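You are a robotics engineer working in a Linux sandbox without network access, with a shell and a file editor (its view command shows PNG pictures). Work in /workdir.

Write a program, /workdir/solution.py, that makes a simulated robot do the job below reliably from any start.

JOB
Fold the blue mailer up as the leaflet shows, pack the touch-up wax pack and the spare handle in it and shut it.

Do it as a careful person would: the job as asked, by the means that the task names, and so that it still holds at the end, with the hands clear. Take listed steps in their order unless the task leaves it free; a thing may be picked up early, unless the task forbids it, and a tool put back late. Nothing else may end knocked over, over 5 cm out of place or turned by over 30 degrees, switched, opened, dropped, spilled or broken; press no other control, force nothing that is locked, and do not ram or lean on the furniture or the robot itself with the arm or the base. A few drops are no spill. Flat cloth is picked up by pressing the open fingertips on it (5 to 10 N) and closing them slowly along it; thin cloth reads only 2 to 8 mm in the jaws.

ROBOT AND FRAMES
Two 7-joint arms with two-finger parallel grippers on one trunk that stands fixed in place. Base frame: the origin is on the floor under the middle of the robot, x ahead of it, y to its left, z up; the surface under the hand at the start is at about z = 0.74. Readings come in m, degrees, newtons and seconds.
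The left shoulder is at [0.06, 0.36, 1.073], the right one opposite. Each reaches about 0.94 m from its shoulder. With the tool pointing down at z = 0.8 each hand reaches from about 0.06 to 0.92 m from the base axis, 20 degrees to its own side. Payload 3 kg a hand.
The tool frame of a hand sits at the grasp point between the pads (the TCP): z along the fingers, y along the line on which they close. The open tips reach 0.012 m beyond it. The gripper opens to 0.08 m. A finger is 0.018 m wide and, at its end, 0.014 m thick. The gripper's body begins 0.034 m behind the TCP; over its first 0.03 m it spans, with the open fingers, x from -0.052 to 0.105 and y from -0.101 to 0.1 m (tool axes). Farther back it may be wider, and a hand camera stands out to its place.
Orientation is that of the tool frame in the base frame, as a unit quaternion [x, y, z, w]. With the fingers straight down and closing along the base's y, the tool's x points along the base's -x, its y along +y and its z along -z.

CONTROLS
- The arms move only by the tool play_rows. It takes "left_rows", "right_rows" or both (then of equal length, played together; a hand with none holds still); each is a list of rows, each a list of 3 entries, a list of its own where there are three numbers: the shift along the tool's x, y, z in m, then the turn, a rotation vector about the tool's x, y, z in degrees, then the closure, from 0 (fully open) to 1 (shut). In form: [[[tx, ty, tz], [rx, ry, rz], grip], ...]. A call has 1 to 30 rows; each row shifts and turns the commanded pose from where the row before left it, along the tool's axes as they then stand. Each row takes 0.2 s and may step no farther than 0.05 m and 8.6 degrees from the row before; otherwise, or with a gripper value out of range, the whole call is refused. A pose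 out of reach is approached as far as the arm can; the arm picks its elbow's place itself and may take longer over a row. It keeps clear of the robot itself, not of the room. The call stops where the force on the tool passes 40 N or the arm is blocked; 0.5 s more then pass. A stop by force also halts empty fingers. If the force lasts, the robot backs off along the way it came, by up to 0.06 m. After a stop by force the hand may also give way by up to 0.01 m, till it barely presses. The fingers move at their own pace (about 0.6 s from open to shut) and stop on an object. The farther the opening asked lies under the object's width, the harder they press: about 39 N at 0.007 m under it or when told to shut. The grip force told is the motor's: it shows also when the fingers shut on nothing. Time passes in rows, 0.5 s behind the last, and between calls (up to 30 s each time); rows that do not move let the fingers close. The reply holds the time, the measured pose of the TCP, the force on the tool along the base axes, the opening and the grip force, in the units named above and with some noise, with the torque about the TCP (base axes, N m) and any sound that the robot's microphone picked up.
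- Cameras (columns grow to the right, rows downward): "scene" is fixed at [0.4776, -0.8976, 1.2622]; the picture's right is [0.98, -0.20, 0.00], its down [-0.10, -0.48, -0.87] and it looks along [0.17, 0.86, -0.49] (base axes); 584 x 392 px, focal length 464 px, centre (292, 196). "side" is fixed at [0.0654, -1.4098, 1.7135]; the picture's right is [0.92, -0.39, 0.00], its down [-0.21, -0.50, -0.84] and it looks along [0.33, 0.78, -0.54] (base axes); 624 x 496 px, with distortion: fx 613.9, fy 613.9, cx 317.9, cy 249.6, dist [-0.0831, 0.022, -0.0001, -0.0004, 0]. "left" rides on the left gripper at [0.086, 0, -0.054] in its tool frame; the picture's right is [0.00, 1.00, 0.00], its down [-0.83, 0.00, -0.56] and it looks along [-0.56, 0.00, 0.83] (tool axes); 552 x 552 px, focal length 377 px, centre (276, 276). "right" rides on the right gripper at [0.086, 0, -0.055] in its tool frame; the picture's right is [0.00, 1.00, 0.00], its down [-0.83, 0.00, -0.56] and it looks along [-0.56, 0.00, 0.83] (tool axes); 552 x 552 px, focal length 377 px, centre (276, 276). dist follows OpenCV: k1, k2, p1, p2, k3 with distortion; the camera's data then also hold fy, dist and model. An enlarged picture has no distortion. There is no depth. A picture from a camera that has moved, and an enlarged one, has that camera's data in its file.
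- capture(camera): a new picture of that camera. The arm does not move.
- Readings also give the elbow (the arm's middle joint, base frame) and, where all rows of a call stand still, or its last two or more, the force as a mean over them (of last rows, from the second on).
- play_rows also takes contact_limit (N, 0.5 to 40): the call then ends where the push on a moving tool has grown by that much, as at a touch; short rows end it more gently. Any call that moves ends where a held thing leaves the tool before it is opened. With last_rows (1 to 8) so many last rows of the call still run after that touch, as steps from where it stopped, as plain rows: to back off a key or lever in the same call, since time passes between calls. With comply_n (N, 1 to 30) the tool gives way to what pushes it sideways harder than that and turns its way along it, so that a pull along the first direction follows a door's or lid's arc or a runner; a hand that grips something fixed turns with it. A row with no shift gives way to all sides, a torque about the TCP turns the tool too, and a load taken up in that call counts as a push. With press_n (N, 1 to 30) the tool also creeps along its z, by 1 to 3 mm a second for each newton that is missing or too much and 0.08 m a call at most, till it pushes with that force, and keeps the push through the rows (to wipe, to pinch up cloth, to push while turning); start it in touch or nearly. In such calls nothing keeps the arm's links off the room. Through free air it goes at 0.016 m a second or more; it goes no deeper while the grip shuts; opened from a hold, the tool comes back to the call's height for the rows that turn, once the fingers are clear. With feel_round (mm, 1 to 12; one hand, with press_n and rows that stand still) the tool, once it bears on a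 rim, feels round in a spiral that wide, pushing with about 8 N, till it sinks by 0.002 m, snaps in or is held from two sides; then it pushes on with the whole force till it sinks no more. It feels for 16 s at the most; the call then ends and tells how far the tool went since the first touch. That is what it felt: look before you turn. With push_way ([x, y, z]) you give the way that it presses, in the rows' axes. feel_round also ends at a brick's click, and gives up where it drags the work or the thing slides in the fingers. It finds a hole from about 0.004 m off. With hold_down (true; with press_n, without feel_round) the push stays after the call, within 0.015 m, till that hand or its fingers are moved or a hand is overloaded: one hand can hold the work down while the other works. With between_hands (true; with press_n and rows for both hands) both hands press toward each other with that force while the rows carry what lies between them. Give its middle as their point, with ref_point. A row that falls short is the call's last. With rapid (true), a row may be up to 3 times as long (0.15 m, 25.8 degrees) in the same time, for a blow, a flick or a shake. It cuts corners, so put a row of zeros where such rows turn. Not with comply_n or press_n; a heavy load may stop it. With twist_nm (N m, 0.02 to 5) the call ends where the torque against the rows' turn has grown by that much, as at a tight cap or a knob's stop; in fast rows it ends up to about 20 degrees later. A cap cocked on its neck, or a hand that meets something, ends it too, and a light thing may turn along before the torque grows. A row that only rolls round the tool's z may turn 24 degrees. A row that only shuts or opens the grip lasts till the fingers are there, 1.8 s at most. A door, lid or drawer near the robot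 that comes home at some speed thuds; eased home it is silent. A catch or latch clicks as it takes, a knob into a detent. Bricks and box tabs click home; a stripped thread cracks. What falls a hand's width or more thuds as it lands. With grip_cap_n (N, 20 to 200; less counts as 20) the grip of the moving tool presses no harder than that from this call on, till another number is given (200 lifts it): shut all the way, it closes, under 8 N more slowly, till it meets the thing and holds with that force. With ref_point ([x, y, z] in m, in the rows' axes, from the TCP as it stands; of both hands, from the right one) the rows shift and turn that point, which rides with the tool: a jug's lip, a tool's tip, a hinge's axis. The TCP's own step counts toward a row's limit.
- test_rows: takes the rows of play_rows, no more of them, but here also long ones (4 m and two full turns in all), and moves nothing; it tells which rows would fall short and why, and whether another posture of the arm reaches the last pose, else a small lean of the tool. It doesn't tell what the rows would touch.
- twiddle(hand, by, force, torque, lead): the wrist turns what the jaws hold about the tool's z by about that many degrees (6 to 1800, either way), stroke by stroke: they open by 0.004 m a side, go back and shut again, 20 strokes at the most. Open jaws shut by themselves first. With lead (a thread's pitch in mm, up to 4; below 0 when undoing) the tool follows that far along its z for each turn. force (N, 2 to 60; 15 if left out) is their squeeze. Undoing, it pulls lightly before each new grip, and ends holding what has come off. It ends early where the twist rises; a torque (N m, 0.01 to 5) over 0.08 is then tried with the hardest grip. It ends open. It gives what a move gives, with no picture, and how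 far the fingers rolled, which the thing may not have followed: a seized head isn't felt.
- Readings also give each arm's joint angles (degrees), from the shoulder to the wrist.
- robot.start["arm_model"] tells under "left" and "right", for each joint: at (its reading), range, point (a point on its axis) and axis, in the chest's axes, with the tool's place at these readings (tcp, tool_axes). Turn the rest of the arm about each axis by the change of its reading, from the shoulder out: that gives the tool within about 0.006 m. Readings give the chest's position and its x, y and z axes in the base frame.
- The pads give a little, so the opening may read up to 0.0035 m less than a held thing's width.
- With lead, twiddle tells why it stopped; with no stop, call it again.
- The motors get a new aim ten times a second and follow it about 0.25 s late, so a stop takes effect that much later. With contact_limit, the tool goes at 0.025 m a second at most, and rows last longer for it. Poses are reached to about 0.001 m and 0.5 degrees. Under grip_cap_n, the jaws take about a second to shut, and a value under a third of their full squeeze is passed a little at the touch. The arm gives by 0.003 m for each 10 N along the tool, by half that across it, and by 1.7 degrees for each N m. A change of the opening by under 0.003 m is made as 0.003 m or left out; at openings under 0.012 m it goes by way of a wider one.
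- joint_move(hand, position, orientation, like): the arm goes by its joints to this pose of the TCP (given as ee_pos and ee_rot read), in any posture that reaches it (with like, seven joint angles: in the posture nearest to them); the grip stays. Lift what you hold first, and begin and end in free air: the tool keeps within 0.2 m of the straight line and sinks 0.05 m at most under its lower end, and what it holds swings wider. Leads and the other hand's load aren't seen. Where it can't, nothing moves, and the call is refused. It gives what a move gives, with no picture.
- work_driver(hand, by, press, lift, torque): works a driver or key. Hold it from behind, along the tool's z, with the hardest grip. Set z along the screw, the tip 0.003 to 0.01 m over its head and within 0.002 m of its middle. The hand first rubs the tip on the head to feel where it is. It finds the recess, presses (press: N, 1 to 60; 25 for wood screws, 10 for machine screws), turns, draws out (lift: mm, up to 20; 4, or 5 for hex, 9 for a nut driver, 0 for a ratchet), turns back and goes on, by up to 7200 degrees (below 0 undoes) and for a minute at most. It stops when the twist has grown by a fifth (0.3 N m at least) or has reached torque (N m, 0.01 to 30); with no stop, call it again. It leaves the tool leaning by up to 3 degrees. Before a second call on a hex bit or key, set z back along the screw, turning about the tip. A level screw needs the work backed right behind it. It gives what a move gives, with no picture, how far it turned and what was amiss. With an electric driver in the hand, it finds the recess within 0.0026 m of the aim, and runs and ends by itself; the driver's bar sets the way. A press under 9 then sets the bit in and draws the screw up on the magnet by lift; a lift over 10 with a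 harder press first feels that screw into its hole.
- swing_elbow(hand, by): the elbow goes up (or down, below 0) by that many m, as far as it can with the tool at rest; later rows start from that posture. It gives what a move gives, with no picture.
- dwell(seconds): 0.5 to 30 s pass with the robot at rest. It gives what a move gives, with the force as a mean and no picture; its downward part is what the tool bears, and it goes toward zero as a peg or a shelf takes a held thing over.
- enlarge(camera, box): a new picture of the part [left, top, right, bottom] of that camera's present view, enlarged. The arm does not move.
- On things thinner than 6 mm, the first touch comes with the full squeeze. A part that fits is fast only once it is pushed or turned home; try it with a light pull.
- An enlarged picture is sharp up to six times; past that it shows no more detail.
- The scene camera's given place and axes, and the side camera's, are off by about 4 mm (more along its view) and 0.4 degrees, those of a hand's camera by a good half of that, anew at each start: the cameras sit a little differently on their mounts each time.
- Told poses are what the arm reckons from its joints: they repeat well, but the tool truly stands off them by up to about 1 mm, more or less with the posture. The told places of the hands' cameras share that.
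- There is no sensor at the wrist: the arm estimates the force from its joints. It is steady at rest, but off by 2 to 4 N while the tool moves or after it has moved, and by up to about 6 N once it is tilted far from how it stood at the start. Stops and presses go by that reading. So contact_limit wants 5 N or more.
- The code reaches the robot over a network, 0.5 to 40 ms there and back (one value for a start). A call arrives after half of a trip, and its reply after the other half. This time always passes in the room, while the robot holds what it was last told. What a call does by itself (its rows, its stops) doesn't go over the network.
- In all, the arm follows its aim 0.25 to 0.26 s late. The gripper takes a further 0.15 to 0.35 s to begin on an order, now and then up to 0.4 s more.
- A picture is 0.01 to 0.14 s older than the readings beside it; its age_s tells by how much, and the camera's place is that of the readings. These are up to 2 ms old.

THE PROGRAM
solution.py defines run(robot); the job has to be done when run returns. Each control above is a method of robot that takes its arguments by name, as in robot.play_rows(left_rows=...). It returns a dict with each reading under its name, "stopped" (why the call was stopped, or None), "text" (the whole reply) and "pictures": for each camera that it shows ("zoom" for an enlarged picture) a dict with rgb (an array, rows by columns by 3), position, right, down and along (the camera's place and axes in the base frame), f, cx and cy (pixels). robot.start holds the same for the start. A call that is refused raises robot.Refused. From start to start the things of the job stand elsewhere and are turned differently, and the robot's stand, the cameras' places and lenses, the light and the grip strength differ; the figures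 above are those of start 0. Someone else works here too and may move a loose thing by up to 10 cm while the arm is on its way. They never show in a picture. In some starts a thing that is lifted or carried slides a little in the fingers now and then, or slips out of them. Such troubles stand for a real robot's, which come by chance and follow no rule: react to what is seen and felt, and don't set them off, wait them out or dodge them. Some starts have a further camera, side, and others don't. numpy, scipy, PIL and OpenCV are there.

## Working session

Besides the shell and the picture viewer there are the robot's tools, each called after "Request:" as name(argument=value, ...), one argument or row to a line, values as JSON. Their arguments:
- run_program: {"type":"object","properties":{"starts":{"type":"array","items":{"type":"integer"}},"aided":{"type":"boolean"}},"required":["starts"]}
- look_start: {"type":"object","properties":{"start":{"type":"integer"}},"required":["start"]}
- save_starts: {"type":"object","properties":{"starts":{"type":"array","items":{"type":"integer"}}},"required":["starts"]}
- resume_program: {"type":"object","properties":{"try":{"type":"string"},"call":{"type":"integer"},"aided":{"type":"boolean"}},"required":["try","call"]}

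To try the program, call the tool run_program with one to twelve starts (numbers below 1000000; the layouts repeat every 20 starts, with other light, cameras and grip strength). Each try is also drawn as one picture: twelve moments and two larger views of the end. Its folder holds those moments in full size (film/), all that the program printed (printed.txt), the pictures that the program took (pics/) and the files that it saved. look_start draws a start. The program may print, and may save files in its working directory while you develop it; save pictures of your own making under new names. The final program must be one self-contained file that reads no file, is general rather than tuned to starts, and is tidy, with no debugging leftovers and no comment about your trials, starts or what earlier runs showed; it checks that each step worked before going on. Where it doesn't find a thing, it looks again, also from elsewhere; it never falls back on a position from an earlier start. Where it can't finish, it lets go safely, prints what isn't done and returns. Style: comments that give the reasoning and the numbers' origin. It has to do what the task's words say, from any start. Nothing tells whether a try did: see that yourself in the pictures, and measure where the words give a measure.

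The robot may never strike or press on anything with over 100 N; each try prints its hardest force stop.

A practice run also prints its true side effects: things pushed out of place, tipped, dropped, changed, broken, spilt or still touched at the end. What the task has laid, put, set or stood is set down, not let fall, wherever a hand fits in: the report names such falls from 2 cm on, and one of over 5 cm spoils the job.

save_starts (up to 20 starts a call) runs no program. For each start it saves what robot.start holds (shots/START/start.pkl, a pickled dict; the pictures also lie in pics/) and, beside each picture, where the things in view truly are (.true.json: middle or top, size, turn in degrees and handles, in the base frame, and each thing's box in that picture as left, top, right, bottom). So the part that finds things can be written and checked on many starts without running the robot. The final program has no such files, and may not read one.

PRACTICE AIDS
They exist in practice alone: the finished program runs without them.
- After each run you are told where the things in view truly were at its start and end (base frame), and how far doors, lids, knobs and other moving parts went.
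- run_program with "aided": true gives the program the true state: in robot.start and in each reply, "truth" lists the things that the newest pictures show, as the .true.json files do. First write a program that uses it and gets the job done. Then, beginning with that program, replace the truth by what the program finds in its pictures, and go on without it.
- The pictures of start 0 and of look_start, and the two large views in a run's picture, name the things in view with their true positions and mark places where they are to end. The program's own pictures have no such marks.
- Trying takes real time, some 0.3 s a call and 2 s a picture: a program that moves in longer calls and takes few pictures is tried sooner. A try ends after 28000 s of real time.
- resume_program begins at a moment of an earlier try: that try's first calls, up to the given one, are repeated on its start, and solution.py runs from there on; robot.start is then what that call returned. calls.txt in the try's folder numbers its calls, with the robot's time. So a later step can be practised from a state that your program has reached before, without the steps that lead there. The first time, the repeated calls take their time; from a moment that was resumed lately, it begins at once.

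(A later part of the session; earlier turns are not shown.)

```bash
cd /workdir && sed -n 1,390p src/7_job.py
```

```text
# ---------------------------------------------------------------------------------------------------- the job

class Job:
    def __init__(self, robot):
        self.robot, self.arms = robot, Arms(robot)
        self.errors = {h: np.zeros(6) for h in SIDE}    # of the hand cameras
        self.mailer = self.edge = self.top = None
        self.places = {}                                # item's name: its frame on the table
        self.holder = None                              # the hand that holds the mailer
        self.clamped = None                             # (x, lean) of its hold, if that is on the front wall
        self.unsure = ()                                # creases that have been worked since the last look
        self.taken = None                               # (item, its frame, the grasp) of the item last picked up
        self.near = -1                                  # sign of x on the blank's side toward the robot
        self.latched = set()                            # signs of the sides whose tabs are in their slots

    def locked(self, name):
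        """Once a side wall's tabs are in, its three creases and the two ears inside it no longer move."""
        return name[0] in ('outer', 'top', 'inner', 'front ear', 'back ear') and name[1] in self.latched

    # ------------------------------------------------------------------------------------------------ looking

    def travel(self, h, pose):
        """Up to a height that clears the upright lid (225) and over to a pose, through free air."""
        arms = self.arms
        height = max(pose.p[2], TABLE + 265)
        if arms.error(h, pose)[0] < 40 and pose.p[2] == height:
            return arms.approach(h, pose)
        arms.lift_elbow(h)
        arms.approach(h, arms.raised(h, 265), pose._replace(p=vec(*pose.p[:2], height)), pose)

    def shoot(self, h):
        self.arms.wait(0.5)         # a picture is up to 0.14 s older than its readings, so let the arm come to rest
        reply = self.arms.note(self.robot.capture(camera=h))
        return View(h, {**self.arms.reading, **reply}, self.errors[h])

    def views_from(self, poses):
        for h, pose in poses.items():
            if max(self.arms.error(h, pose)) > 8:
                self.travel(h, pose)
                self.arms.unwind(h)
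        return [self.shoot(h) for h in poses]

    def lookouts(self, az=105, slant=42):
        flat = self.mailer.angles.get('back', 0) < 45
        target = self.mailer.frame.out((0, 50, 0) if flat else (0, 20, 50))
        return {h: lookout(h, target, az, slant, 500 if flat else 400) for h in SIDE if h != self.holder}

    def track(self, views, creases, search):
        """Fit the mailer from where it last was; the creases named may stand at any angle."""
        fits = []
        # While the back wall is only just begun, the lid can outweigh the rest: it lies down and tips the base up.
        back = self.mailer.angles.get('back', 0)
        for tip in (0, back) if 5 < back < 50 else (0,):
            mailer = self.mailer.bent({'base': tip})
            if search:
                mailer = best_place(mailer, views, steps(-130, 130, 13), steps(-42, 42, 6))
            spread = {name: 4 for name, angle in mailer.angles.items() if angle and not self.locked(name)}
            mailer = refine(mailer, views, {**spread, **dict.fromkeys(creases, 15)}, spans=(20, 12, 8, 5))
            for name in creases:
                mailer = best_angle(mailer, views, name, steps(-90, 93, 3) if name == 'lid' else steps(-30, 126, 3),
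                                    self.mailer.angles.get(name, 0))
            fits.append(refine(mailer, views, {**spread, **dict.fromkeys(creases, 4)}, spans=(8, 5, 4, 3)))
        return max(fits, key=lambda mailer: agreement(mailer, views))

    def look(self, *creases, thorough=False):
        """Measure the mailer with the hands that are free; if it isn't where it was, search wider and from elsewhere.
        thorough: from all three bearings together."""
        views = []
        for az, slant in ((105, 42), (140, 35), (80, 30)):
            views = (views if thorough else []) + self.views_from(self.lookouts(az, slant))
            for search in (False, True) if az == 80 or not thorough else ():
                mailer = self.track(views, (*self.unsure, *creases), search)
                if agreement(mailer, views) > 0.62:
                    self.mailer, self.unsure = mailer, ()
                    return mailer.frame
        raise Trouble('the mailer does not look as it should')

    def confirm(self, h):
        """With h about to take hold, the other hand looks again: someone may have moved the mailer meanwhile."""
        self.holder, planned = h, self.mailer.frame
        if self.look().gap(planned) > 8:
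            raise Trouble('the mailer has been moved')
        return self.mailer.frame

    def table_views(self, x=500):
        """Each half of the table from 450 above, the cameras over its near edge."""
        return self.views_from({h: lookout(h, vec(x + 120, SIDE[h] * 340, TABLE), 180, 15, 466) for h in SIDE})

    def survey(self):
        """Find the blank, calibrate the cameras on it from bearings 120 degrees apart, and map the table."""
        views = self.table_views() + self.views_from({h: lookout(h, vec(630, 0, TABLE), 105, 42, 560) for h in SIDE})
        self.mailer = find_blank(views)
        views += self.views_from({h: lookout(h, self.mailer.frame.out((0, 50, 0)) * (0.5, 0.5, 1) + vec(300, 0, 0), 60, 42, 420)
                                  for h in SIDE})
        self.mailer = refine(self.mailer, views, {}, self.errors, (12, 8, 5, 4, 3, 3))
        if min(agreement(self.mailer, [view]) for view in views[2:]) < 0.7:
            raise Trouble('the pictures of the blank do not agree')
        self.edge, self.top = find_table(views)
        self.near = -1 if abs(self.mailer.frame.yaw) < 90 else 1
        self.spot_items(views, (WAX, HANDLE))

    def spot_items(self, views, items):
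        area = (MAP[..., 0] > self.edge) & (cv2.blur(self.top.astype(np.float32), (41, 41)) > 0.4)
        for item in items:
            self.places[item.name] = find_item(item, views, self.mailer, area)

    def locate(self, item):
        """Where an item lies: where it was last seen, or else looked for over the whole table, from two places."""
        for x in (500, 580):
            if self.places[item.name] is None:
                self.spot_items(self.table_views(x) + self.views_from(self.lookouts()), [item])
        if self.places[item.name] is None:
            raise Trouble(f'the {item.name} is not to be seen')
        return self.places[item.name]

    # ------------------------------------------------------------------------------------------------ trying again

    def back_out(self, h):
        """Jaws open, then back along the fingers and up, or by the first other way that is free."""
        arms = self.arms
        p, R, g = arms.aim[h]
        if arms.width(h) > g + 1.5:
            arms.grip(h, arms.width(h) + 14, grip_cap_n=200)
        arms.lift_elbow(h)
        for way in (-R[:, 2], vec(0, 0, 1), vec(0, SIDE[h], 0.3)):
            with suppress(Trouble):
                arms.move(h, Pose(arms.aim[h].p + 70 * way, R, None), step=8)
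                return arms.approach(h, arms.raised(h, 265))

    def let_go(self):
        """Put back what is being carried and get the hands out of whatever they are in, the holder last."""
        arms = self.arms
        if arms.carrying:
            with suppress(Trouble):
                self.put_back(arms.carrying)
        for h in sorted(SIDE, key=lambda h: h == self.holder):
            if arms.aim[h].p[2] < TABLE + 260 and h != arms.carrying:
                self.back_out(h)
        self.holder = self.clamped = None

    def attempt(self, what, step, *args):
        """Each step looks, works, looks again and raises Trouble if it hasn't got there; it then gets another go."""
        for _ in range(4):
            try:
                return step(*args)
            except (Trouble, self.robot.Refused) as trouble:
                print(f'{what}: {trouble}')
                with suppress(Trouble, self.robot.Refused):
                    self.let_go()
        raise Trouble(what)

    def expect(self, angles):
        """Note how creases should stand after the work that follows; the next look measures them, whatever happens."""
        self.mailer, self.unsure = self.mailer.bent(angles), tuple(angles)

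    def check(self, name, least):
        self.look()
        if self.mailer.angles[name] < least:
            self.look(name, thorough=True)
        if self.mailer.angles[name] < least:
            raise Trouble(f'it stands at {self.mailer.angles[name]:.0f} degrees only')

    # ------------------------------------------------------------------------------------------------ the items

    def pick(self, item, side_on):
        """Take an item from the table; returns the hand. side_on: with the camera on the side that packing needs."""
        arms = self.arms
        frame = self.locate(item)
        h = 'left' if frame.c[1] > 0 else 'right'
        self.places[item.name] = None
        for _ in range(4):
            at = frame.out((0, item.grip, 0))
            # To be packed, the handle's bow must point away from the robot while the camera points to the arm's side.
            R = grasp_axes(h, at, [frame.yaw + 90 - 90 * SIDE[h]] if side_on else [frame.yaw, frame.yaw + 180])
            if R is None:
                raise Trouble(f'the {item.name} is out of reach')
            # The fingertips take the top 8 mm only, so that the item hangs low enough when the hand is over the box.
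            grasp = Pose(at + vec(0, 0, 10) - R @ vec(*TIP), R, item.opening)
            hover = grasp._replace(p=grasp.p - 70 * R[:, 2], g=80)
            self.travel(h, hover) if arms.error(h, hover)[0] > 60 else arms.approach(h, hover)
            seen = find_item(item, [self.shoot(h)], self.mailer, np.linalg.norm(MAP - at[:2], axis=2) < 140)
            if seen is None:
                raise Trouble(f'the {item.name} is not where it was')
            if item is WAX and abs(wrap(seen.yaw - frame.yaw)) > 90:
                seen = Frame(*seen.c[:2], seen.yaw + 180)
            frame, gap = seen, seen.gap(frame)
            if gap < 4:
                break
        else:
            raise Trouble(f'the {item.name} does not lie still')
        arms.move(h, grasp._replace(p=grasp.p - 25 * R[:, 2]), step=12)
        arms.feel(h, grasp)
        if not arms.nip(h, item.width, grip_cap_n=25):         # the wax pack is a light carton
            raise Trouble(f'the jaws missed the {item.name}')
        arms.carrying, self.taken = h, (item, frame, grasp._replace(g=None))
        return h, frame

    def carry_item(self, h, item, *poses, **options):
        arms = self.arms
        try:
            arms.move(h, *poses, **options)
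        except Trouble:
            arms.wait(1)            # jaws that have lost their load need this long to shut
            raise
        finally:
            if arms.width(h) < item.width / 2:
                arms.carrying = None
        if not arms.carrying:
            raise Trouble(f'the {item.name} slipped out')

    def put_down(self, h, item, pose):
        """Lower the item the last 15 mm by feel, and let go of it wherever that ends."""
        arms = self.arms
        with suppress(Trouble):
            arms.feel(h, pose)
        arms.carrying = None
        arms.grip(h, item.width + 8, grip_cap_n=200)
        arms.move(h, Pose(arms.aim[h].p - 45 * pose.R[:, 2], pose.R, None), step=10)

    def put_back(self, h):
        item, frame, grasp = self.taken
        now = self.arms.aim[h]
        now = self.arms.raised(h, 150 if np.linalg.norm((now.p - self.mailer.frame.c)[:2]) < 250 else 45)
        self.carry_item(h, item, now, grasp._replace(p=vec(*grasp.p[:2], now.p[2])),
                        grasp._replace(p=grasp.p + vec(0, 0, 20)), step=15)
        self.put_down(h, item, grasp)
        self.places[item.name] = frame

    def clearance(self):
        """Map of how far each cell is from the room that the work needs: the strip in which the box is folded, with
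        the low sweep of the leaning hands beside it, and the way of the flat blank to the table's edge."""
        x, y = MAP[..., 0] - self.edge, abs(MAP[..., 1])
        free = ~((y < 375) | ((x < 90) & (y < 470))).astype(bool)
        if not any(self.mailer.angles.values()):
            for part in steps(0, 1, 0.05):
                points = cells(self.mailer.frame.toward(self.station('edge'), part).out(BLANK.point))
                column, row = np.clip(points, 0, np.array(free.shape[::-1]) - 1).astype(int).T
                free[row, column] = False
        return cv2.distanceTransform(free.astype(np.uint8), cv2.DIST_L2, 3) * CELL

    def park(self, item):
        """Set an item aside, lengthwise to the robot, unless it is out of the way and can be taken as packing needs."""
        frame, clearance = self.locate(item), self.clearance()
        h = 'left' if frame.c[1] > 0 else 'right'
        at = frame.out((0, item.grip, 0))
        R = grasp_axes(h, at, [frame.yaw + 90 - 90 * SIDE[h]] if item is HANDLE else [frame.yaw, frame.yaw + 180])
        corners = frame.out(np.pad(np.vstack(item.pieces), ((0, 0), (0, 1))))
        if R is not None and R[2, 2] < -0.999 and sample(clearance, cells(corners)).min() > 12:
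            return
        bare = self.top.copy()
        for other, place in self.places.items():
            if place is not None and other != item.name:
                bare &= np.linalg.norm(MAP - place.c[:2], axis=2) > 100
        bare |= (np.linalg.norm(MAP - frame.c[:2], axis=2) < 70) & (MAP[..., 0] > self.edge + 30)
        fits = cv2.erode((bare & (clearance > 15)).astype(np.uint8), np.ones((51, 15), np.uint8)) > 0
        fits &= (np.linalg.norm(MAP - shoulder(h), axis=2) < 730) & (MAP[..., 1] * SIDE[h] > 0)
        if not fits.any():
            raise Trouble(f'there is no room to set the {item.name} aside')
        # Nearest to where it lies, but rather inward than out toward the table's end.
        cost = np.linalg.norm(MAP - frame.c[:2], axis=2) + 2 * abs(MAP[..., 1])
        spot = MAP.reshape(-1, 2)[np.where(fits, cost, np.inf).argmin()]
        h, frame = self.pick(item, False)
        p, R, _ = self.arms.aim[h]
        turn = wrap(2 * -frame.yaw) / 2
        if not -45 < SIDE[h] * (attitude(h, R)[0] + turn) < 245:
            turn -= 180 * np.sign(turn)
        goal = Frame(*spot, frame.yaw + turn)
        down = Pose(goal.c + rz(turn) @ (p - frame.c) + vec(0, 0, 1), rz(turn) @ R, None)
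        # It travels 25 mm up: clear of the card and of the other item, and no harm is done if it slips.
        above = down._replace(p=down.p + vec(0, 0, 25))
        self.carry_item(h, item, Pose(p + vec(0, 0, 25), R, None), above, step=15)
        self.put_down(h, item, down)
        self.places[item.name] = goal

    # ------------------------------------------------------------------------------------------------ moving the mailer

    def station(self, name):
        """The three places of work. 'edge': the blank's long sides run along the table's edge, so that one end of the
        front wall and a corner of the tuck flap overhang it. 'inland': the near side strip is on the table far enough
        to be pressed on. 'square': the front wall faces the robot, and each hand has one side."""
        s = self.near
        if name == 'square':
            return Frame(np.clip(self.edge + 150, 600, 640), 0, -90)
        if name == 'edge':
            return Frame(self.edge + 35, s * 60, 90 + s * 87)
        # Inland the far strip's end gets as far as the leaflet may stand, so take a place where it lies on bare table.
        end = block(-s * steps(180, 231, CELL), steps(-57, 57, CELL), (0,))
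        return max((Frame(self.edge + 203, s * y, 90 + s * 80) for y in (100, 70, 40, 10, -20)),
                   key=lambda M: round(sample(self.top.astype(np.float32), cells(M.out(end))).mean(), 2))

    def slide_blank(self, goal):
        """One stretch of the flat blank's way."""
        arms, M = self.arms, self.mailer.frame
        plan = plan_cage(M, goal)
        if plan is None:
            return self.drag_blank(goal)
        corners, goal = plan
        middle = M.toward(goal, 0.5).yaw
        az = {h: min((0, 90, 180, 270), key=lambda a: abs(wrap(middle + a - SIDE[h] * 120))) for h in SIDE}

        def poses(frame, gap, z):
            return {h: cage_pose(frame, corners[h], az[h], gap, z) for h in SIDE}

        arms.move_together(poses(M, 8, 280))
        arms.move_together(poses(M, 8, 70))
        for h in SIDE:
            arms.settle(h)
        # Both cameras now see the blank from close by; it may have been moved while the hands were on their way.
        views = [self.shoot(h) for h in SIDE]
        seen = refine(self.mailer, views, {}, spans=(8, 5))
        if agreement(seen, views) < 0.35 or seen.frame.gap(M) > 8:
            raise Trouble('the mailer has been moved')
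        arms.move_together(poses(M, 8, 20), step=15)
        # The tips glide 0.8 over the table and 0.8 from the card's edges.
        arms.move_together(poses(M, 8, 0.8), step=5, contact_limit=10)
        arms.move_together(poses(M, 0.8, 0.8), step=3)
        count = int(np.ceil(max(abs(wrap(goal.yaw - M.yaw)) / 3, np.linalg.norm(goal.c - M.c) / 10)))
        way = [poses(M.toward(goal, k / count), 0.8, 0.8) for k in range(1, count + 1)]
        arms.play({h: [pose[h] for pose in way] for h in SIDE})
        self.mailer.frame = goal
        arms.move_together(poses(goal, 6, 0.8), step=3)
        arms.move_together(poses(goal, 6, 265))

    def drag_blank(self, goal):
        """Where no pair of corners is in reach, fingertips pressed lightly on the blank draw it nearer by friction."""
        arms, M = self.arms, self.mailer.frame
        at = M.out((0, 45, 3))
        h = 'left' if at[1] > 0 else 'right'
        R = grasp_axes(h, at, [180])
        if R is None:
            raise Trouble('the blank is out of reach')
        way = (goal.c - M.c) * min(1, 90 / np.linalg.norm(goal.c - M.c))

        def pose_at(z):
            return Pose(touch(at + vec(0, 0, z - 1.5), vec(0, 0, 1), R), R, 0)

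        self.travel(h, pose_at(25))
        arms.press(h, pose_at, 7)
        arms.move(h, arms.aim[h]._replace(p=arms.aim[h].p + way), step=5)
        self.mailer.frame = Frame(*(M.c + 0.7 * way)[:2], M.yaw)
        arms.move(h, arms.raised(h, 100))

    def clamp(self, x, lean, upright=True):
        """Hold the box by its front wall at x; upright: stand the wall up at 88 degrees, as the side walls need it."""
        arms, h = self.arms, HAND_AT[np.sign(x)]
        self.travel(h, clamp_pose(self.mailer, x, lean, 110, 40))
        planned = self.mailer           # measured by both cameras, and so better than what one of them sees now
        self.confirm(h)
        self.mailer = planned
        arms.move(h, clamp_pose(self.mailer, x, lean, 85))
        arms.feel(h, clamp_pose(self.mailer, x, lean))
        self.clamped = x, lean
        if not arms.nip(h, 3):
            raise Trouble('the jaws missed the front wall')
        if upright:
            self.mailer = self.mailer.bent({'front': 88})
            arms.move(h, clamp_pose(self.mailer, x, lean), turn=4)

    def release(self):
        arms, h = self.arms, self.holder
        if self.clamped:
            arms.grip(h, 40)
            arms.move(h, clamp_pose(self.mailer, *self.clamped, 150), step=20)
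        elif h:
            arms.move(h, arms.raised(h, 150), step=20)
        self.holder = self.clamped = None

    def hold_wall(self, x, lean):
        """Make sure that the front wall is clamped at x, and measure the box as it is held."""
        if not self.clamped or self.clamped[0] != x:
            self.release()
            self.look('front')
            self.clamp(x, lean)
        return self.look()

    def bring(self, name):
        """Take the mailer to a station: caged while it is flat, and by the front wall once that stands."""
        goal = self.station(name)
        for _ in range(6):
            M = self.look()
            if M.gap(goal, 270) < 11:           # the tuck flap's corner is 270 out and has 14 to spare at the edge
                return M
            if self.mailer.angles.get('front', 0) < 45:
                self.slide_blank(goal)
                continue
            # Pads that lie square to the wall cling to it when they open, so the hand leans: away from its shoulder,
            # which keeps the wrist bent, unless the reach asks for the other way.
            self.clamp(-35 * self.near, -10 if name == 'square' or goal.c[0] > 715 else 10, upright=False)
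            idle = OTHER[self.holder]
            self.travel(idle, lookout(idle, vec(goal.c[0], SIDE[idle] * 100, TABLE), 105, 42, 420))
```

```bash
cd /workdir && sed -n 391,760p src/7_job.py; cat src/8_run.py; cat dev/tail.py; cat build.py
```

```text
            count = int(np.ceil(max(abs(wrap(goal.yaw - M.yaw)) / 5, np.linalg.norm(goal.c - M.c) / 15)))
            way = [Mailer(M.toward(goal, k / count), self.mailer.angles) for k in range(1, count + 1)]
            self.arms.play({self.holder: [clamp_pose(mailer, *self.clamped, g=0) for mailer in way]})
            self.mailer = way[-1]
            self.release()
        raise Trouble('the mailer does not get to its place')

    def press_on(self, h, at, R, g, force):
        """Hold the flat card down with the open fingertips; the other hand then measures it as it is held."""
        M = self.mailer.frame

        def pose_at(z):
            return M.pose((*at, 3 + 9 * np.sqrt(max(0, 1 - R[2, 2] ** 2)) + z), R, g)

        self.travel(h, pose_at(25 + 100 * sin(self.mailer.angles['base'])))
        self.confirm(h)
        self.arms.press(h, pose_at, force)
        return self.confirm(h)

    # ------------------------------------------------------------------------------------------------ leaflet, picture 2

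    def get_under(self, h, sy, x, outside, under):
        """Beyond the table's edge, dip the fingertips 9 below the top and slide them under the overhanging card."""
        M = self.mailer.frame

        def pose(y, z):
            return M.pose((x, y, z), hand(-90 * sy, 38, 90 * sy), 0, (9, 0, 12))

        if max(pose(y, 0).p[0] for y in (outside, under)) > self.edge - 22:
            raise Trouble('the card does not overhang enough')
        self.travel(h, pose(outside, 25))
        self.arms.feel(h, pose(outside, -9), pose(under, -9))

    def fold_front(self):
        arms, s = self.arms, self.near
        h = HAND_AT[-s]
        self.bring('edge')
        # Pressed behind its middle, the base would tip up about its back crease. 27 off centre, one fingertip is
        # over the table's edge no more and the other not yet on the slots.
        M = self.press_on(OTHER[h], (-s * 27, -12), hand(-90, 40, 90), 80, 16)
        self.get_under(h, -1, s * 78, -135, -108)

        def pose(a):
            return ramp(M, -1, s * np.interp(a, (25, 70), (78, 25)), a, np.interp(a, (0, 60), (53, 48)),
                        np.interp(a, (0, 25, 110), (38, 50, 58)))

        self.expect({'front': 76})
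        arms.move(h, *map(pose, steps(-8, 136, 6)))
        arms.wait(3)
        arms.move(h, *map(pose, steps(130, 58, 8)))
        arms.move(h, arms.raised(h, 120))
        self.release()
        self.check('front', 60)

    def lift_back(self):
        """Start the back wall's crease from the tuck flap's corner, the only part of that end that overhangs.
        It stays some 20 degrees up, enough to get under it again away from the edge."""
        arms, s = self.arms, self.near
        h = HAND_AT[s]
        self.bring('edge')
        M = self.press_on(OTHER[h], (-s * 27, -12), hand(-90, 8, -90), 80, 17)
        self.get_under(h, 1, s * 58, 295, 266)

        def pose(a, radius=None):
            return ramp(M, 1, s * 58, a, radius or np.interp(a, (0, 60), (210, 190)), np.interp(a, (0, 8, 90), (38, 45, 60)))

        self.mailer = self.mailer.bent({'lid': 4})
        self.expect({'back': 19})
        arms.move(h, *map(pose, [*steps(0, 10, 2), *steps(12, 64, 4), *steps(56, 16, 8)]), pose(16, 250))
        arms.move(h, arms.raised(h, 200))
        self.check('back', 12)
        self.release()

    def fold_back(self):
        """The lid swings right over the base here, so the holder presses on the near side strip instead."""
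        arms, s = self.arms, self.near
        h = HAND_AT[s]
        self.bring('inland')
        M = self.press_on(OTHER[h], (s * 193, 0), hand(outward(s)), 70, 27)
        start = min(16, self.mailer.angles['back'] - 8)

        def long(a, radius=None):
            return ramp(M, 1, s * 35, a, radius or np.interp(a, (20, 60), (203, 190)), np.interp(a, (8, 90), (45, 60)))

        def short(a):
            return ramp(M, 1, s * 12, a, np.interp(a, (100, 150), (54, 51)), np.interp(a, (95, 150), (62, 38)))

        self.travel(h, long(start, 250))
        self.expect({'back': 86})
        arms.move(h, long(start), step=20)
        arms.move(h, *map(long, steps(start, 88, 4)))
        arms.move(h, short(88), step=20)
        arms.move(h, *map(short, steps(94, 130, 6)))
        # From here on the ears meet the side strips and the blank creeps forward: 160 asked makes about 148.
        arms.move(h, *map(short, (140, 148, 154, 160)), step=1.5)
        arms.wait(4)
        arms.move(h, *map(short, steps(154, 99, 5)), ramp(M, 1, s * 12, 80, 50, 70),
                  M.pose((s * 12, 110, 55), hand(-90, 70, 90)), M.pose((s * 12, 190, 150), hand(-90, 50, 90)))
        self.mailer = self.mailer.bent({('back ear', 1): -10, ('back ear', -1): -10})
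        self.check('back', 80)
        self.release()

    # ------------------------------------------------------------------------------------------------ leaflet, picture 3

    def fold_front_ear(self, s):
        arms, h = self.arms, HAND_AT[s]
        M = self.hold_wall(-s * 62, 25)

        def pose(a, z=41):
            return front_ear_pose(M, s, 88, a, z)

        # In from the side: straight above the ear the hand would come too near the holder's wrist.
        self.travel(h, M.pose((s * 190, -60, 170), hand(-90, 6, outward(s)), 0))
        arms.approach(h, pose(-20, 85))
        arms.feel(h, pose(-20))
        self.expect({('front ear', s): 85})
        arms.move(h, *map(pose, steps(-10, 156, 10)))
        arms.wait(3)
        arms.move(h, *map(pose, steps(140, 60, 20)), pose(60, 95), M.pose((s * 190, -50, 170), hand(-90, 6, outward(s))))
        self.check(('front ear', s), 68)

    def fold_back_ear(self, s):
        arms, h = self.arms, HAND_AT[s]
        M, out = self.hold_wall(-s * 62, 25), outward(s)
        R = hand(out + 180, 62, out)

        def pose(a):
            return back_ear_pose(M, s, self.mailer.angles['back'], a)

        self.travel(h, M.pose((s * 190, 30, 90), R, 78))
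        self.expect({('back ear', s): 85})
        arms.move(h, M.pose((s * 190, 45, 55), R), pose(-42), step=15)
        arms.move(h, *map(pose, [*steps(-35, 70, 7), *steps(75, 115, 5), *steps(120, 156, 9)]))
        arms.wait(3)
        arms.move(h, *[pose(a)._replace(g=0) for a in (140, 125, 110)], M.pose((s * 170, 25, 60), R),
                  M.pose((s * 230, 0, 160), hand(out + 180, 30, out)))
        self.check(('back ear', s), 68)

    # ------------------------------------------------------------------------------------------------ pictures 4 and 5

    def raise_side(self, s):
        """The holder lifts the box by 22 mm, the other hand gets under the side strip and creases the outer wall."""
        arms, h = self.arms, HAND_AT[s]
        M, out = self.hold_wall(-s * 62, 25), outward(s)
        held = arms.aim[self.holder]

        def pose(x, z):
            return M.pose((s * x, -20, z), hand(out + 180, 38, out), 0, (-9, 0, 12))

        self.travel(h, pose(255, 25))
        arms.feel(h, pose(255, 2))
        arms.move(self.holder, held._replace(p=held.p + vec(0, 0, 22)), step=8)
        arms.move(h, pose(210, 2), step=8)
        arms.move(self.holder, held, step=8)
        self.expect({('outer', s): 36})
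        arms.move(h, *[side_ramp(M, s, a, np.interp(a, (10, 60), (50, 44)), np.interp(a, (5, 60), (38, 58)))
                       for a in steps(8, 76, 4)])
        arms.wait(2)
        arms.move(h, *[side_ramp(M, s, a, 44, 55) for a in steps(70, 30, 8)], side_ramp(M, s, 26, 85, 50))
        self.check(('outer', s), 22)
        arms.clicks = 0

    def nudge_back(self, s):
        """Under 84 degrees the back wall lifts its ear's corner into the way of the side wall's top.
        A push on the wing, by the open hand's rear finger, leaves it at the upper end of its play."""
        arms, h, M = self.arms, HAND_AT[s], self.mailer.frame

        def pose(x, y):
            return M.pose((s * x, y, 122), hand(outward(s) + 180, 60, outward(s)), 78)

        self.travel(h, pose(230, 20))
        arms.move(h, pose(160, 56), pose(120, 56))
        arms.move(h, pose(120, 4), step=10)
        arms.move(h, pose(120, 45), step=5)
        arms.move(h, pose(170, 45), pose(230, 0))

    def roll_over(self, s):
        """Take the side strip, from wherever it stands, to where both its walls are between the jaws, 13 apart."""
        arms, h, M = self.arms, HAND_AT[s], self.mailer.frame
        total = sum(self.mailer.angles.get((name, s), 0) for name in ('outer', 'top', 'inner'))
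        if total < 110:
            total = min(total, 80) - 8
            self.travel(h, side_roll(M, s, total, 0, 85))
        else:
            total = min(total - 15, 235)
            astride = side_roll(M, s, total, 70)
            self.travel(h, astride._replace(p=astride.p + vec(0, 0, 70)))
            arms.feel(h, astride)
        self.mailer = self.mailer.bent({('top', s): 56})
        self.expect({('outer', s): 82, ('inner', s): 65})           # what it springs back to if it is let go
        arms.move(h, *[side_roll(M, s, a) for a in (*range(0, 89, 4), *range(90, 180, 6), *range(180, 247, 3)) if a >= total])
        arms.move(h, *[pinch_pose(M, s, *pose) for pose in
                       ((28, -12, 31.5), (24, -12, 31.3), (20, -12, 31), (16, -11, 30.5), (13, -5, 28))], step=1)
        arms.move(h, pinch_pose(M, s, 13, 0, 24), step=1.5)

    def roll_side(self, s):
        """The tabs end up standing on the floor beside their slots. Only the shut jaws get them right over these, but
        then the walls are clamped too tightly to slide. So the palm presses on the wall's top, and the jaws shut and open."""
        arms, h = self.arms, HAND_AT[s]
        M = self.hold_wall(-s * 62, 25)
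        if not arms.clicks:
            if not self.latched:
                self.nudge_back(s)
            self.roll_over(s)
            # The palm is 46 above the fingertips and meets the top, which is 66 high till the tabs are in, at z = 20.
            arms.move(h, pinch_pose(M, s, 13, 0, 17), step=1.5)
            for _ in range(3):
                if not arms.clicks:
                    arms.grip(h, 0)
                    arms.bear(h, 24)
                    arms.wait(2)
                    arms.grip(h, 14)
                    arms.move(h, arms.aim[h]._replace(p=arms.aim[h].p + vec(0, 0, 1)))
            arms.move(h, pinch_pose(M, s, 14, 0, 26), step=4)
            arms.grip(h, 40)
            arms.move(h, arms.raised(h, 150))
        if not arms.clicks:
            raise Trouble('the tabs did not click')
        self.latched.add(s)
        self.mailer, self.unsure = self.mailer.bent({('outer', s): 89.5, ('top', s): 81, ('inner', s): 98, 'back': 88,
                                                     ('front ear', s): 89, ('back ear', s): 89}), ()
        self.look()

    # ------------------------------------------------------------------------------------------------ leaflet, picture 6

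    def fold_wing(self, s, x, lean):
        """x and lean are the holder's."""
        arms, h = self.arms, HAND_AT[s]
        M, out = self.hold_wall(x, lean), outward(s)
        R = hand(out + 180, 68, out)

        def pose(a):
            return wing_pose(M, s, self.mailer.angles['back'], self.mailer.angles['lid'], a)

        self.travel(h, M.pose((s * 190, 95, 100), R, 0))
        self.expect({('wing', s): 92})
        arms.move(h, pose(-25), step=15)
        arms.move(h, *map(pose, steps(-15, 145, 8)))
        arms.move(h, *map(pose, (152, 158, 164)), step=2)
        arms.wait(3)
        arms.move(h, *map(pose, steps(155, 75, 10)), M.pose((s * 170, 10, 110), R),
                  M.pose((s * 230, 0, 170), hand(out + 180, 30, out)))
        self.check(('wing', s), 84)

    def fold_tuck(self):
        """Keep the tuck flap upright while the lid swings back: that creases the flap, and the lid stays some
        60 degrees open, which a hand needs to get down to the box."""
        arms, h = self.arms, 'right'
        M = self.hold_wall(-22, 12)
        start = self.mailer.angles['lid']

        def pose(lid, height=42, g=None):
            return tuck_pose(M, 1, self.mailer.angles['back'], lid, height, g)

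        self.travel(h, pose(start, 90, 50))
        arms.feel(h, pose(start))
        if not arms.nip(h, 3):
            raise Trouble('the jaws missed the tuck flap')
        self.expect({'lid': -61, 'tuck': 60})
        arms.move(h, *map(pose, steps(start, -108, 4)))
        arms.wait(3)
        arms.move(h, *map(pose, steps(-104, -60, 4)))
        arms.grip(h, 40)
        arms.move(h, pose(-60, 110))
        self.release()
        self.look()
        if self.mailer.angles['lid'] > -45 or self.mailer.angles['tuck'] < 40:
            raise Trouble('the lid has sprung back')

    # ------------------------------------------------------------------------------------------------ packing

    def packed(self, item, h):
        M = self.mailer.frame
        return in_box(item, *self.views_from({h: lookout(h, M.out((0, 0, 10)), 90, 18, 340)}), M)

    def pack(self, item, y, z):
        """Lay an item lengthwise in the box, the jaws at y. The hand's body, 46 above the fingertips, comes to rest
        between the front wall and the lid; leaning 8 degrees to the front it gets the fingertips down to z."""
        arms = self.arms
        self.look()
        if self.places[item.name] is None and any(self.packed(item, h) for h in SIDE):
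            return                  # it left the jaws over the box
        h, _ = self.pick(item, item is HANDLE)
        M, s = self.mailer.frame, -SIDE[h]

        def pose(x, height):
            return M.pose((x, y, height), hand(outward(s), 8, -90))

        # The item stays low, where a slip does no harm, till the box has been measured again and only the wall is left.
        self.carry_item(h, item, arms.raised(h, 40), pose(s * 290, 35), step=20)
        self.holder = h
        M = self.look()
        self.holder = None
        self.carry_item(h, item, pose(s * 260, 35), pose(s * 190, 120), pose(0, 120), pose(0, 85), step=20)
        arms.settle(h)
        self.put_down(h, item, pose(0, z))
        if not self.packed(item, h):
            raise Trouble('it is not to be seen in the box')

    # ------------------------------------------------------------------------------------------------ leaflet, picture 7

    def hold_side(self, s):
        h, M = HAND_AT[s], self.mailer.frame
        self.travel(h, wall_top_pose(M, s, 90))
        self.confirm(h)
        self.arms.press(h, lambda z: wall_top_pose(M, s, 64 + z), 17)
        return self.look()

    def shut(self):
        arms, h, s = self.arms, 'right', 1
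        self.look()
        M = self.hold_side(-s)
        start = self.mailer.angles['lid']
        if start < 0:
            self.travel(h, M.pose((s * 140, *on_lid(start - 16, 10, 15)), hand(outward(s) + 180, 62, outward(s)), 0))
            self.expect({'lid': 17})
            arms.move(h, lid_push_pose(M, s, start - 8, 10), step=15)
            arms.move(h, *[lid_push_pose(M, s, a) for a in steps(start - 2, 66, 6)])
            arms.wait(2)
            arms.move(h, *[lid_push_pose(M, s, a) for a in steps(60, -4, 8)],
                      M.pose((s * 170, 90, 190), hand(outward(s) + 180, 62, outward(s))))
            M = self.look()
            start = self.mailer.angles['lid']

        def open_hand(a):
            return astride_pose(M, s, on_lid(a, np.interp(a, (0, 30), (18, 22)), 2), np.interp(a, (-30, 20), (0, -20)), 80)

        def pressing(a):
            return astride_pose(M, s, on_lid(a, np.interp(a, (72, 90), (35, 28))), np.interp(a, (72, 84), (16, 0)), 46)

        self.travel(h, open_hand(min(start - 8, 40)))
        self.expect({'lid': 90, 'tuck': 89, ('wing', 1): 92, ('wing', -1): 92})
        arms.move(h, *map(open_hand, steps(min(start - 8, 40), 45, 5)))
        arms.move(h, vee_pose(M, s, 45, 50, 26, 40), step=4)
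        # At 115 degrees the flap's end is 95 from the lid's crease and passes inside the front wall, which is 106 from it.
        arms.move(h, *[vee_pose(M, s, 45, t, 26, np.interp(t, (50, 115), (40, 36))) for t in steps(55, 115, 5)])
        arms.move(h, *[vee_pose(M, s, a, np.interp(a, (62, 72), (115, 108)), np.interp(a, (45, 72), (26, 35)),
                                np.interp(a, (45, 72), (36, 22))) for a in steps(48, 72, 3)])
        arms.move(h, *map(pressing, steps(74, 93, 2)))
        arms.wait(2)
        arms.move(h, arms.raised(h, 110), step=4)
        self.release()
        self.check('lid', 86)
        if min(self.mailer.angles[name] for name in ('tuck', ('wing', 1), ('wing', -1))) < 70:
            raise Trouble('a flap has stayed outside')

    def plan(self):
        """The steps in their order, as (what, step, arguments...)."""
        yield 'finding the blank', self.survey
        for item in (WAX, HANDLE):
            yield f'setting the {item.name} aside', self.park, item
        yield 'folding the front wall', self.fold_front
        yield 'starting the back wall', self.lift_back
        yield 'folding the back wall', self.fold_back
        yield 'turning the box to the robot', self.bring, 'square'
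        for s in (-1, 1):
            yield f'folding the {HAND_AT[s]} front ear', self.fold_front_ear, s
            yield f'folding the {HAND_AT[s]} back ear', self.fold_back_ear, s
        for s in (1, -1):
            yield f'raising the {HAND_AT[s]} side wall', self.raise_side, s
            yield f'rolling the {HAND_AT[s]} side wall in', self.roll_side, s
        yield 'folding the left wing', self.fold_wing, -1, 62, 25
        yield 'folding the right wing', self.fold_wing, 1, -22, 12
        yield 'folding the tuck flap', self.fold_tuck
        yield 'packing the wax pack', self.pack, WAX, 10, 28
        yield 'packing the handle', self.pack, HANDLE, -15, 25
        yield 'shutting the lid', self.shut


def run(robot):
    job = Job(robot)
    plan = list(job.plan())
    for done, step in enumerate(plan):
        try:
            job.attempt(*step)
        except (Trouble, robot.Refused):
            print('Not done: ' + ', '.join(what for what, *_ in plan[done:]))
            return
    print('The mailer is folded, packed and shut.')

# ======================================================================== development only
import pickle, time, base64, zlib, traceback, builtins
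np.set_printoptions(precision=1, suppress=True, linewidth=220)
_log = open('log.txt', 'w')
def log(*a):
    _log.write(' '.join(str(x) for x in a) + '\n'); _log.flush()
def print(*a):
    builtins.print(str(a[0])[:70]); log('PRINT', str(a[0])[:100])
def _short(n):
    if isinstance(n, str): return {'base': 'tip', 'front': 'F', 'back': 'B', 'lid': 'L', 'tuck': 'T'}[n]
    return {'front ear': 'fe', 'back ear': 'be', 'wing': 'w', 'outer': 'o', 'top': 't', 'inner': 'i'}[n[0]] + '+-'[n[1] < 0]
def _true_name(n):
    if isinstance(n, str): return {'base': '', 'front': 'front wall', 'back': 'back wall', 'lid': 'lid', 'tuck': 'tuck flap'}[n]
    return ('right ' if n[1] > 0 else 'left ') + {'wing': 'lid wing', 'outer': 'outer wall', 'top': 'wall top', 'inner': 'inner wall'}.get(n[0], n[0])
class _Proxy:
    def __init__(s, robot):
        s._r, s.start, s.Refused, s.n, s.T, s.fresh, s.t = robot, robot.start, robot.Refused, _OPT.get('call', 0), {}, set(), 0
        s.shots, s.peak, s.trace = [], 0, []
        s._note(robot.start)
    def _note(s, r):
        s.t = r.get('t', s.t)
        if 'truth' in r: s.fresh = set()
        for t in r.get('truth', []):
            n = t['name'].replace('blue mailer ', ''); s.T[n] = dict(t, t=s.t); s.fresh.add(n)
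        for h in SIDE:
            if h + '_wrist_force' in r: s.peak = max(s.peak, np.linalg.norm(r[h + '_wrist_force']))
    def __getattr__(s, name):
        def call(**kw):
            try: r = getattr(s._r, name)(**kw)
            except s.Refused as e:
                s.n += 1; log('  REFUSED', name, str(e)[:200]); raise
            s.n += 1; s._note(r)
            s.trace.append((s.n, name, s.t, {'A': {n: s.T[n]['now'] for n in s.fresh if 'now' in s.T[n]}, **{k: v for k, v in r.items() if k.startswith(('left_', 'right_'))}}))
            if r.get('stopped'): log('  STOP #%d' % s.n, r['stopped'][:90], np.array(r['left_wrist_force']), np.array(r['right_wrist_force']))
            for l in r['text'].split('\n'):
                if l.startswith('heard') or 'out of reach' in l: log('  #%d' % s.n, l[:170], *([np.round(r[h + k], 3).tolist() for h in SIDE for k in ('_ee_pos', '_joint angles')] if 'reach' in l else ()))
            if name in ('play_rows', 'joint_move') and _count[0] - 1 in _OPT.get('watch', ()):
                s.n += 1; s._r.capture(camera=_OPT.get('cam', 'scene'))
            return r
        return call
def _true_frame(P):
    m = P.T.get('blue mailer')
    if not m: return None
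    A = [(0, 0)]; B = [m['centre'][:2]]
    for n, q in (('front wall', (0, -54)), ('back wall', (0, 54)), ('right outer wall', (93.2, 0)), ('left outer wall', (-93.2, 0))):
        if n in P.T and abs(P.T[n]['t'] - m['t']) < 0.5: A.append(q); B.append(P.T[n]['pivot'][:2])
    A = np.array(A, float); B = np.array(B) * 1000; a = A - A.mean(0); b = B - B.mean(0); yaw = m['yaw']
    if len(A) > 2: yaw += np.clip(wrap(np.degrees(np.arctan2((a[:, 0] * b[:, 1] - a[:, 1] * b[:, 0]).sum(), (a * b).sum())) - yaw), -0.5, 0.5)
    return Frame(*(B - A @ rz(yaw)[:2, :2].T).mean(0), yaw)
Frame.__repr__ = lambda f: '(%.1f %.1f %.1f)' % (f.c[0], f.c[1], f.yaw)
def _describe(job, m):
    P = job.robot; T = _true_frame(P); s = repr(m.frame)
    if T: s += ' err[%.1f %.1f %.1f%s]' % (*((m.frame.c - T.c) @ T.R)[:2], wrap(m.frame.yaw - T.yaw), '' if P.t - P.T['blue mailer']['t'] < 2 else '?')
    for n, a in m.angles.items():
        if n == 'base' and not a: continue
        t = P.T.get(_true_name(n)); s += ' %s%.0f' % (_short(n), a)
        if t and P.t - t['t'] < 2 and abs(t['now'] - a) > 2.5: s += '(%.0f)' % t['now']
    return s
def _state(job):
    d = {k: v for k, v in vars(job).items() if k not in ('robot', 'arms')}
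    def plain(v):
        if isinstance(v, Frame): return ('Frame', v.c[0], v.c[1], v.yaw)
        if isinstance(v, Mailer): return ('Mailer', plain(v.frame), v.angles)
        if isinstance(v, Pose): return ('Pose', *v)
        if isinstance(v, Item): return ('Item', v.name)
        if type(v) is tuple and v and isinstance(v[0], Item): return [plain(x) for x in v]
        if isinstance(v, dict): return {k: plain(x) for k, x in v.items()}
        return v
    return plain({'job': d, 'arms': {k: v for k, v in vars(job.arms).items() if k not in ('robot', 'reading')}})
def _revive(v):
    if isinstance(v, tuple) and v and isinstance(v[0], str):
        if v[0] == 'Frame': return Frame(*v[1:])
        if v[0] == 'Mailer': return Mailer(_revive(v[1]), v[2])
        if v[0] == 'Pose': return Pose(*v[1:])
        if v[0] == 'Item': return WAX if v[1] == WAX.name else HANDLE
    if isinstance(v, list): return tuple(_revive(x) for x in v)
    if isinstance(v, dict): return {k: _revive(x) for k, x in v.items()}
    return v
def _wrap(cls, name):
    def deco(f):
        old = getattr(cls, name); setattr(cls, name, lambda *a, **k: f(old, *a, **k))
    return deco
@_wrap(Job, 'shoot')
def _(old, job, h):
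    v = old(job, h); r = dict(job.arms.reading); r.pop('truth', None); r.pop('arm_model', None)
    r['pictures'] = {h: {k: x for k, x in r['pictures'][h].items() if k != 'rgb'}}
    v.k = len(job.robot.shots)
    job.robot.shots.append(dict(h=h, call=job.robot.n, reading=r, error=job.errors[h].copy(), truth=dict(job.robot.T), t=job.robot.t,
                                prior=job.mailer and (job.mailer.frame.c[0], job.mailer.frame.c[1], job.mailer.frame.yaw, dict(job.mailer.angles))))
    return v
@_wrap(Job, 'track')
def _(old, job, views, *a, **k):
    t0 = time.process_time(); m = old(job, views, *a, **k)
    for v in views: job.robot.shots[v.k]['fit'] = (m.frame.c[0], m.frame.c[1], m.frame.yaw, dict(m.angles))
    log('  v%s %.2f %.0fs' % (','.join(str(v.k) for v in views), agreement(m, views), time.process_time() - t0), _describe(job, m)); return m
_fit_item = fit_item
def fit_item(item, guess, views, *a, **k):
    f, o = _fit_item(item, guess, views, *a, **k); t = _P.T.get({'handle': 'spare handle', 'wax pack': 'touch-up wax pack'}[item.name])
    log('  v%s' % ','.join(str(v.k) for v in views), item.name, f, '%.2f' % o, t and (t['centre'], t['yaw']) or ''); return f, o
@_wrap(Job, 'survey')
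def _(old, job):
    try: old(job)
    finally: log('  edge', job.edge, job.errors, job.mailer and _describe(job, job.mailer))
class _Enough(BaseException): pass
_states = {}
@_wrap(Job, 'attempt')
def _(old, job, what, *a, **k):
    P = job.robot; i = _count[0]; _count[0] += 1
    if i < _OPT.get('step', 0): return
    if i == _OPT.get('step', 0) and 'state' in _OPT:
        st = _revive(pickle.loads(zlib.decompress(base64.b64decode(_OPT['state']))))
        vars(job).update(st['job']); vars(job.arms).update(st['arms'])
    _states[i] = (P.n, _state(job))
    log('== %d %s  #%d t=%.0f peak=%.0f' % (i, what, P.n, P.t, P.peak)); P.peak = 0
    if i >= _OPT.get('until', 99): raise _Enough
    if i in _OPT.get('hooks', {}): exec(_OPT['hooks'][i], {**globals(), 'job': job})
    return old(job, what, *a, **k)
_count = [0]
_run = run
def run(robot):
    global _P
    _P = _Proxy(robot)
    try: _run(_P)
    except _Enough: pass
    except Exception: log(traceback.format_exc())
    finally:
        log('END #%d t=%.0f peak=%.0f cpu=%.0f' % (_P.n, _P.t, _P.peak, time.process_time()))
        pickle.dump(_states, open('states.pkl', 'wb')); pickle.dump(_P.shots, open('shots.pkl', 'wb')); pickle.dump(_P.trace, open('trace.pkl', 'wb'))
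#!/usr/bin/env python3
"""build.py [final] [until=N] [from=RUN:STEP] [hook=STEP:code]"""
import sys,glob,pickle,zlib,base64,py_compile
src=''.join(open(f).read() for f in sorted(glob.glob('/workdir/src/[1-8]_*.py')))
if 'final' not in sys.argv:
    opt={}
    for a in sys.argv[1:]:
        k,v=a.split('=',1)
        if k=='until': opt['until']=int(v)
        if k=='watch': opt['watch']=[int(x) for x in v.split(',')]
        if k=='cam': opt['cam']=v
        if k=='hook': s,c=v.split(':',1); opt.setdefault('hooks',{})[int(s)]=open(c).read() if c.endswith('.py') else c
        if k=='from':
            r,s=v.split(':'); a=r.split('_'); d=glob.glob('/workdir/runs/%03d_%s'%(int(a[0]),'start'+a[1] if len(a)>1 else '*'))[0]
            n,st=pickle.load(open(d+'/states.pkl','rb'))[int(s)]
            opt.update(step=int(s),call=n,state=base64.b64encode(zlib.compress(pickle.dumps(st))).decode())
            print('resume',d.split('/')[-1],'call',n)
    src+='\n_OPT = %r\n'%opt+open('/workdir/dev/tail.py').read()
open('/workdir/solution.py','w').write(src); py_compile.compile('/workdir/solution.py',doraise=True)
```

```bash
cd /workdir && cat x/c3.py; cat off.py; cat ed.py; cat S; cat r
```

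```text
from off import *
import re
ims=[]
for r in ('59_35','59_23','59_20'):
    S=shots(r); ks=[int(m.group(1)) for m in re.finditer(r'  v(\d+) handle \(',open(rundir(r)+'/log.txt').read())]
    s=S[ks[-1]]; v=view(s); T=s['truth']['spare handle']; F=Frame(*(1000*vec(*T['centre'][:2])),T['yaw'])
    img=item_image(HANDLE,v,model(s['prior']))
    c=v.project(F.out([(0,0,9)]))[0].astype(int); sl=np.s_[max(c[1]-150,0):max(c[1]-150,0)+320,c[0]-100:c[0]+100]
    a=cv2.imread(s['file']); b=cv2.cvtColor(((img+1)*127).astype(np.uint8),cv2.COLOR_GRAY2BGR)
    for p in HANDLE.pieces:
        cv2.polylines(b,[v.project(F.out(np.pad(p,((0,0),(0,1)),constant_values=18))).astype(np.int32)],True,(0,0,255))
    ims+=[a[sl],b[sl]]
tile(ims,6,220)
"""offline access to the src modules (development only)"""
import glob,json,pickle,time,os,sys
for f in sorted(glob.glob('/workdir/src/[1-8]_*.py')): exec(compile(open(f).read(),f,'exec'))
np.set_printoptions(precision=1,suppress=True,linewidth=200)
def things(i):
    T={}
    for f in glob.glob('/workdir/shots/%d/pics/*.true.json'%i):
        t=json.load(open(f))
        for x in (t if isinstance(t,list) else t['things']): T[x['name']]=x
    return T
def draw(view,mailer=None,k=1):
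    im=np.clip(view.rgb[:,:,::-1],0,255).astype(np.uint8).copy(); im[view.open==0]//=2
    if k!=1: im=cv2.resize(im,None,fx=k,fy=k,interpolation=cv2.INTER_CUBIC)
    if mailer:
        e=visible_edges(mailer,view); o=edge_offsets(view,e,4)
        for p,d,ol in zip(e.pixel,o,e.outline):
            cv2.circle(im,tuple(np.round(((p+.5)*k-.5)*8).astype(int).tolist()),9,((0,255,0) if ol else (255,255,0)) if abs(d)<1.5 else (0,0,255),-1,cv2.LINE_AA,3)
    return im
def tile(ims,cols,w=None,out='/workdir/view/a.png'):
    if w: ims=[cv2.resize(i,(w,w*i.shape[0]//i.shape[1]),interpolation=cv2.INTER_AREA) for i in ims]
    ims=list(ims)
    while len(ims)%cols: ims.append(ims[0]*0)
    cv2.imwrite(out,np.vstack([np.hstack(ims[i:i+cols]) for i in range(0,len(ims),cols)]))
def rundir(r=None):
    if r is None or r=='-': return sorted(glob.glob('/workdir/runs/*'))[-1]
    a=str(r).split('_'); return sorted(glob.glob('/workdir/runs/%03d_%s'%(int(a[0]),'start'+a[1] if len(a)>1 else '*')))[0]
def shots(r=None):
    d=rundir(r); S=pickle.load(open(d+'/shots.pkl','rb'))
    fs=[f for f in sorted(glob.glob(d+'/pics/*.png'),key=lambda f:int(os.path.basename(f).split('_')[0])) if '/000_' not in f and f[-8:-4] in('left','ight')]
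    for s,f in zip(S,fs[len(fs)-len(S):]): s['file']=f
    return S
def view(s,error=None):
    r=dict(s['reading']); h=s['h']; r['pictures']={h:dict(r['pictures'][h],rgb=cv2.imread(s['file'])[:,:,::-1].copy())}
    return View(h,r,s['error'] if error is None else error)
def model(t): return t and Mailer(Frame(*t[:3]),t[3])
Frame.__repr__=lambda f:'(%.1f %.1f %.1f)'%(f.c[0],f.c[1],f.yaw)
def true_frame(T):
    m=T['blue mailer']; A=[(0,0)]; B=[m['centre'][:2]]
    for n,q in (('front wall',(0,-54)),('back wall',(0,54)),('right outer wall',(93.2,0)),('left outer wall',(-93.2,0))):
        if n in T and abs(T[n]['t']-m['t'])<0.5: A.append(q); B.append(T[n]['pivot'][:2])
    A=np.array(A,float); B=np.array(B)*1000; a=A-A.mean(0); b=B-B.mean(0); yaw=m['yaw']
    if len(A)>2: yaw+=np.clip(wrap(np.degrees(np.arctan2((a[:,0]*b[:,1]-a[:,1]*b[:,0]).sum(),(a*b).sum()))-yaw),-0.5,0.5)
    return Frame(*(B-A@rz(yaw)[:2,:2].T).mean(0),yaw)
def sub(f,a,b,n=1):
    f='/workdir/src/'+[x for x in __import__('os').listdir('/workdir/src') if x.startswith(str(f)+'_')][0] if isinstance(f,int) else f
    s=open(f).read(); assert s.count(a)>=1,('missing',f,a); assert n==0 or s.count(a)==n,('count',f,a,s.count(a)); open(f,'w').write(s.replace(a,b))
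def between(f,a,b,new):
    f='/workdir/src/'+[x for x in __import__('os').listdir('/workdir/src') if x.startswith(str(f)+'_')][0]
    s=open(f).read(); assert s.count(a)==1,('count',a,s.count(a)); i=s.index(a); j=s.index(b,i+len(a)) if b else len(s); open(f,'w').write(s[:i]+new+s[j:])
#!/bin/bash
# S run: summary (troubles, stops) of all starts of a run
for d in /workdir/runs/$(printf %03d $1)_*; do echo "#### ${d##*/}"; awk '/^==/{h=$0;p=0} /PRINT|STOP|REFUSED|Traceback|Error|reach|thud|END/{ if($0 ~ /left the tool/ && $0 ~ /STOP/) next; if(!p){print h;p=1}; print }' $d/log.txt | cut -c1-${2:-150}; done
#!/bin/bash
cd /workdir; PYTHONPATH=$PYTHONPATH:/workdir python3 "$@"
```

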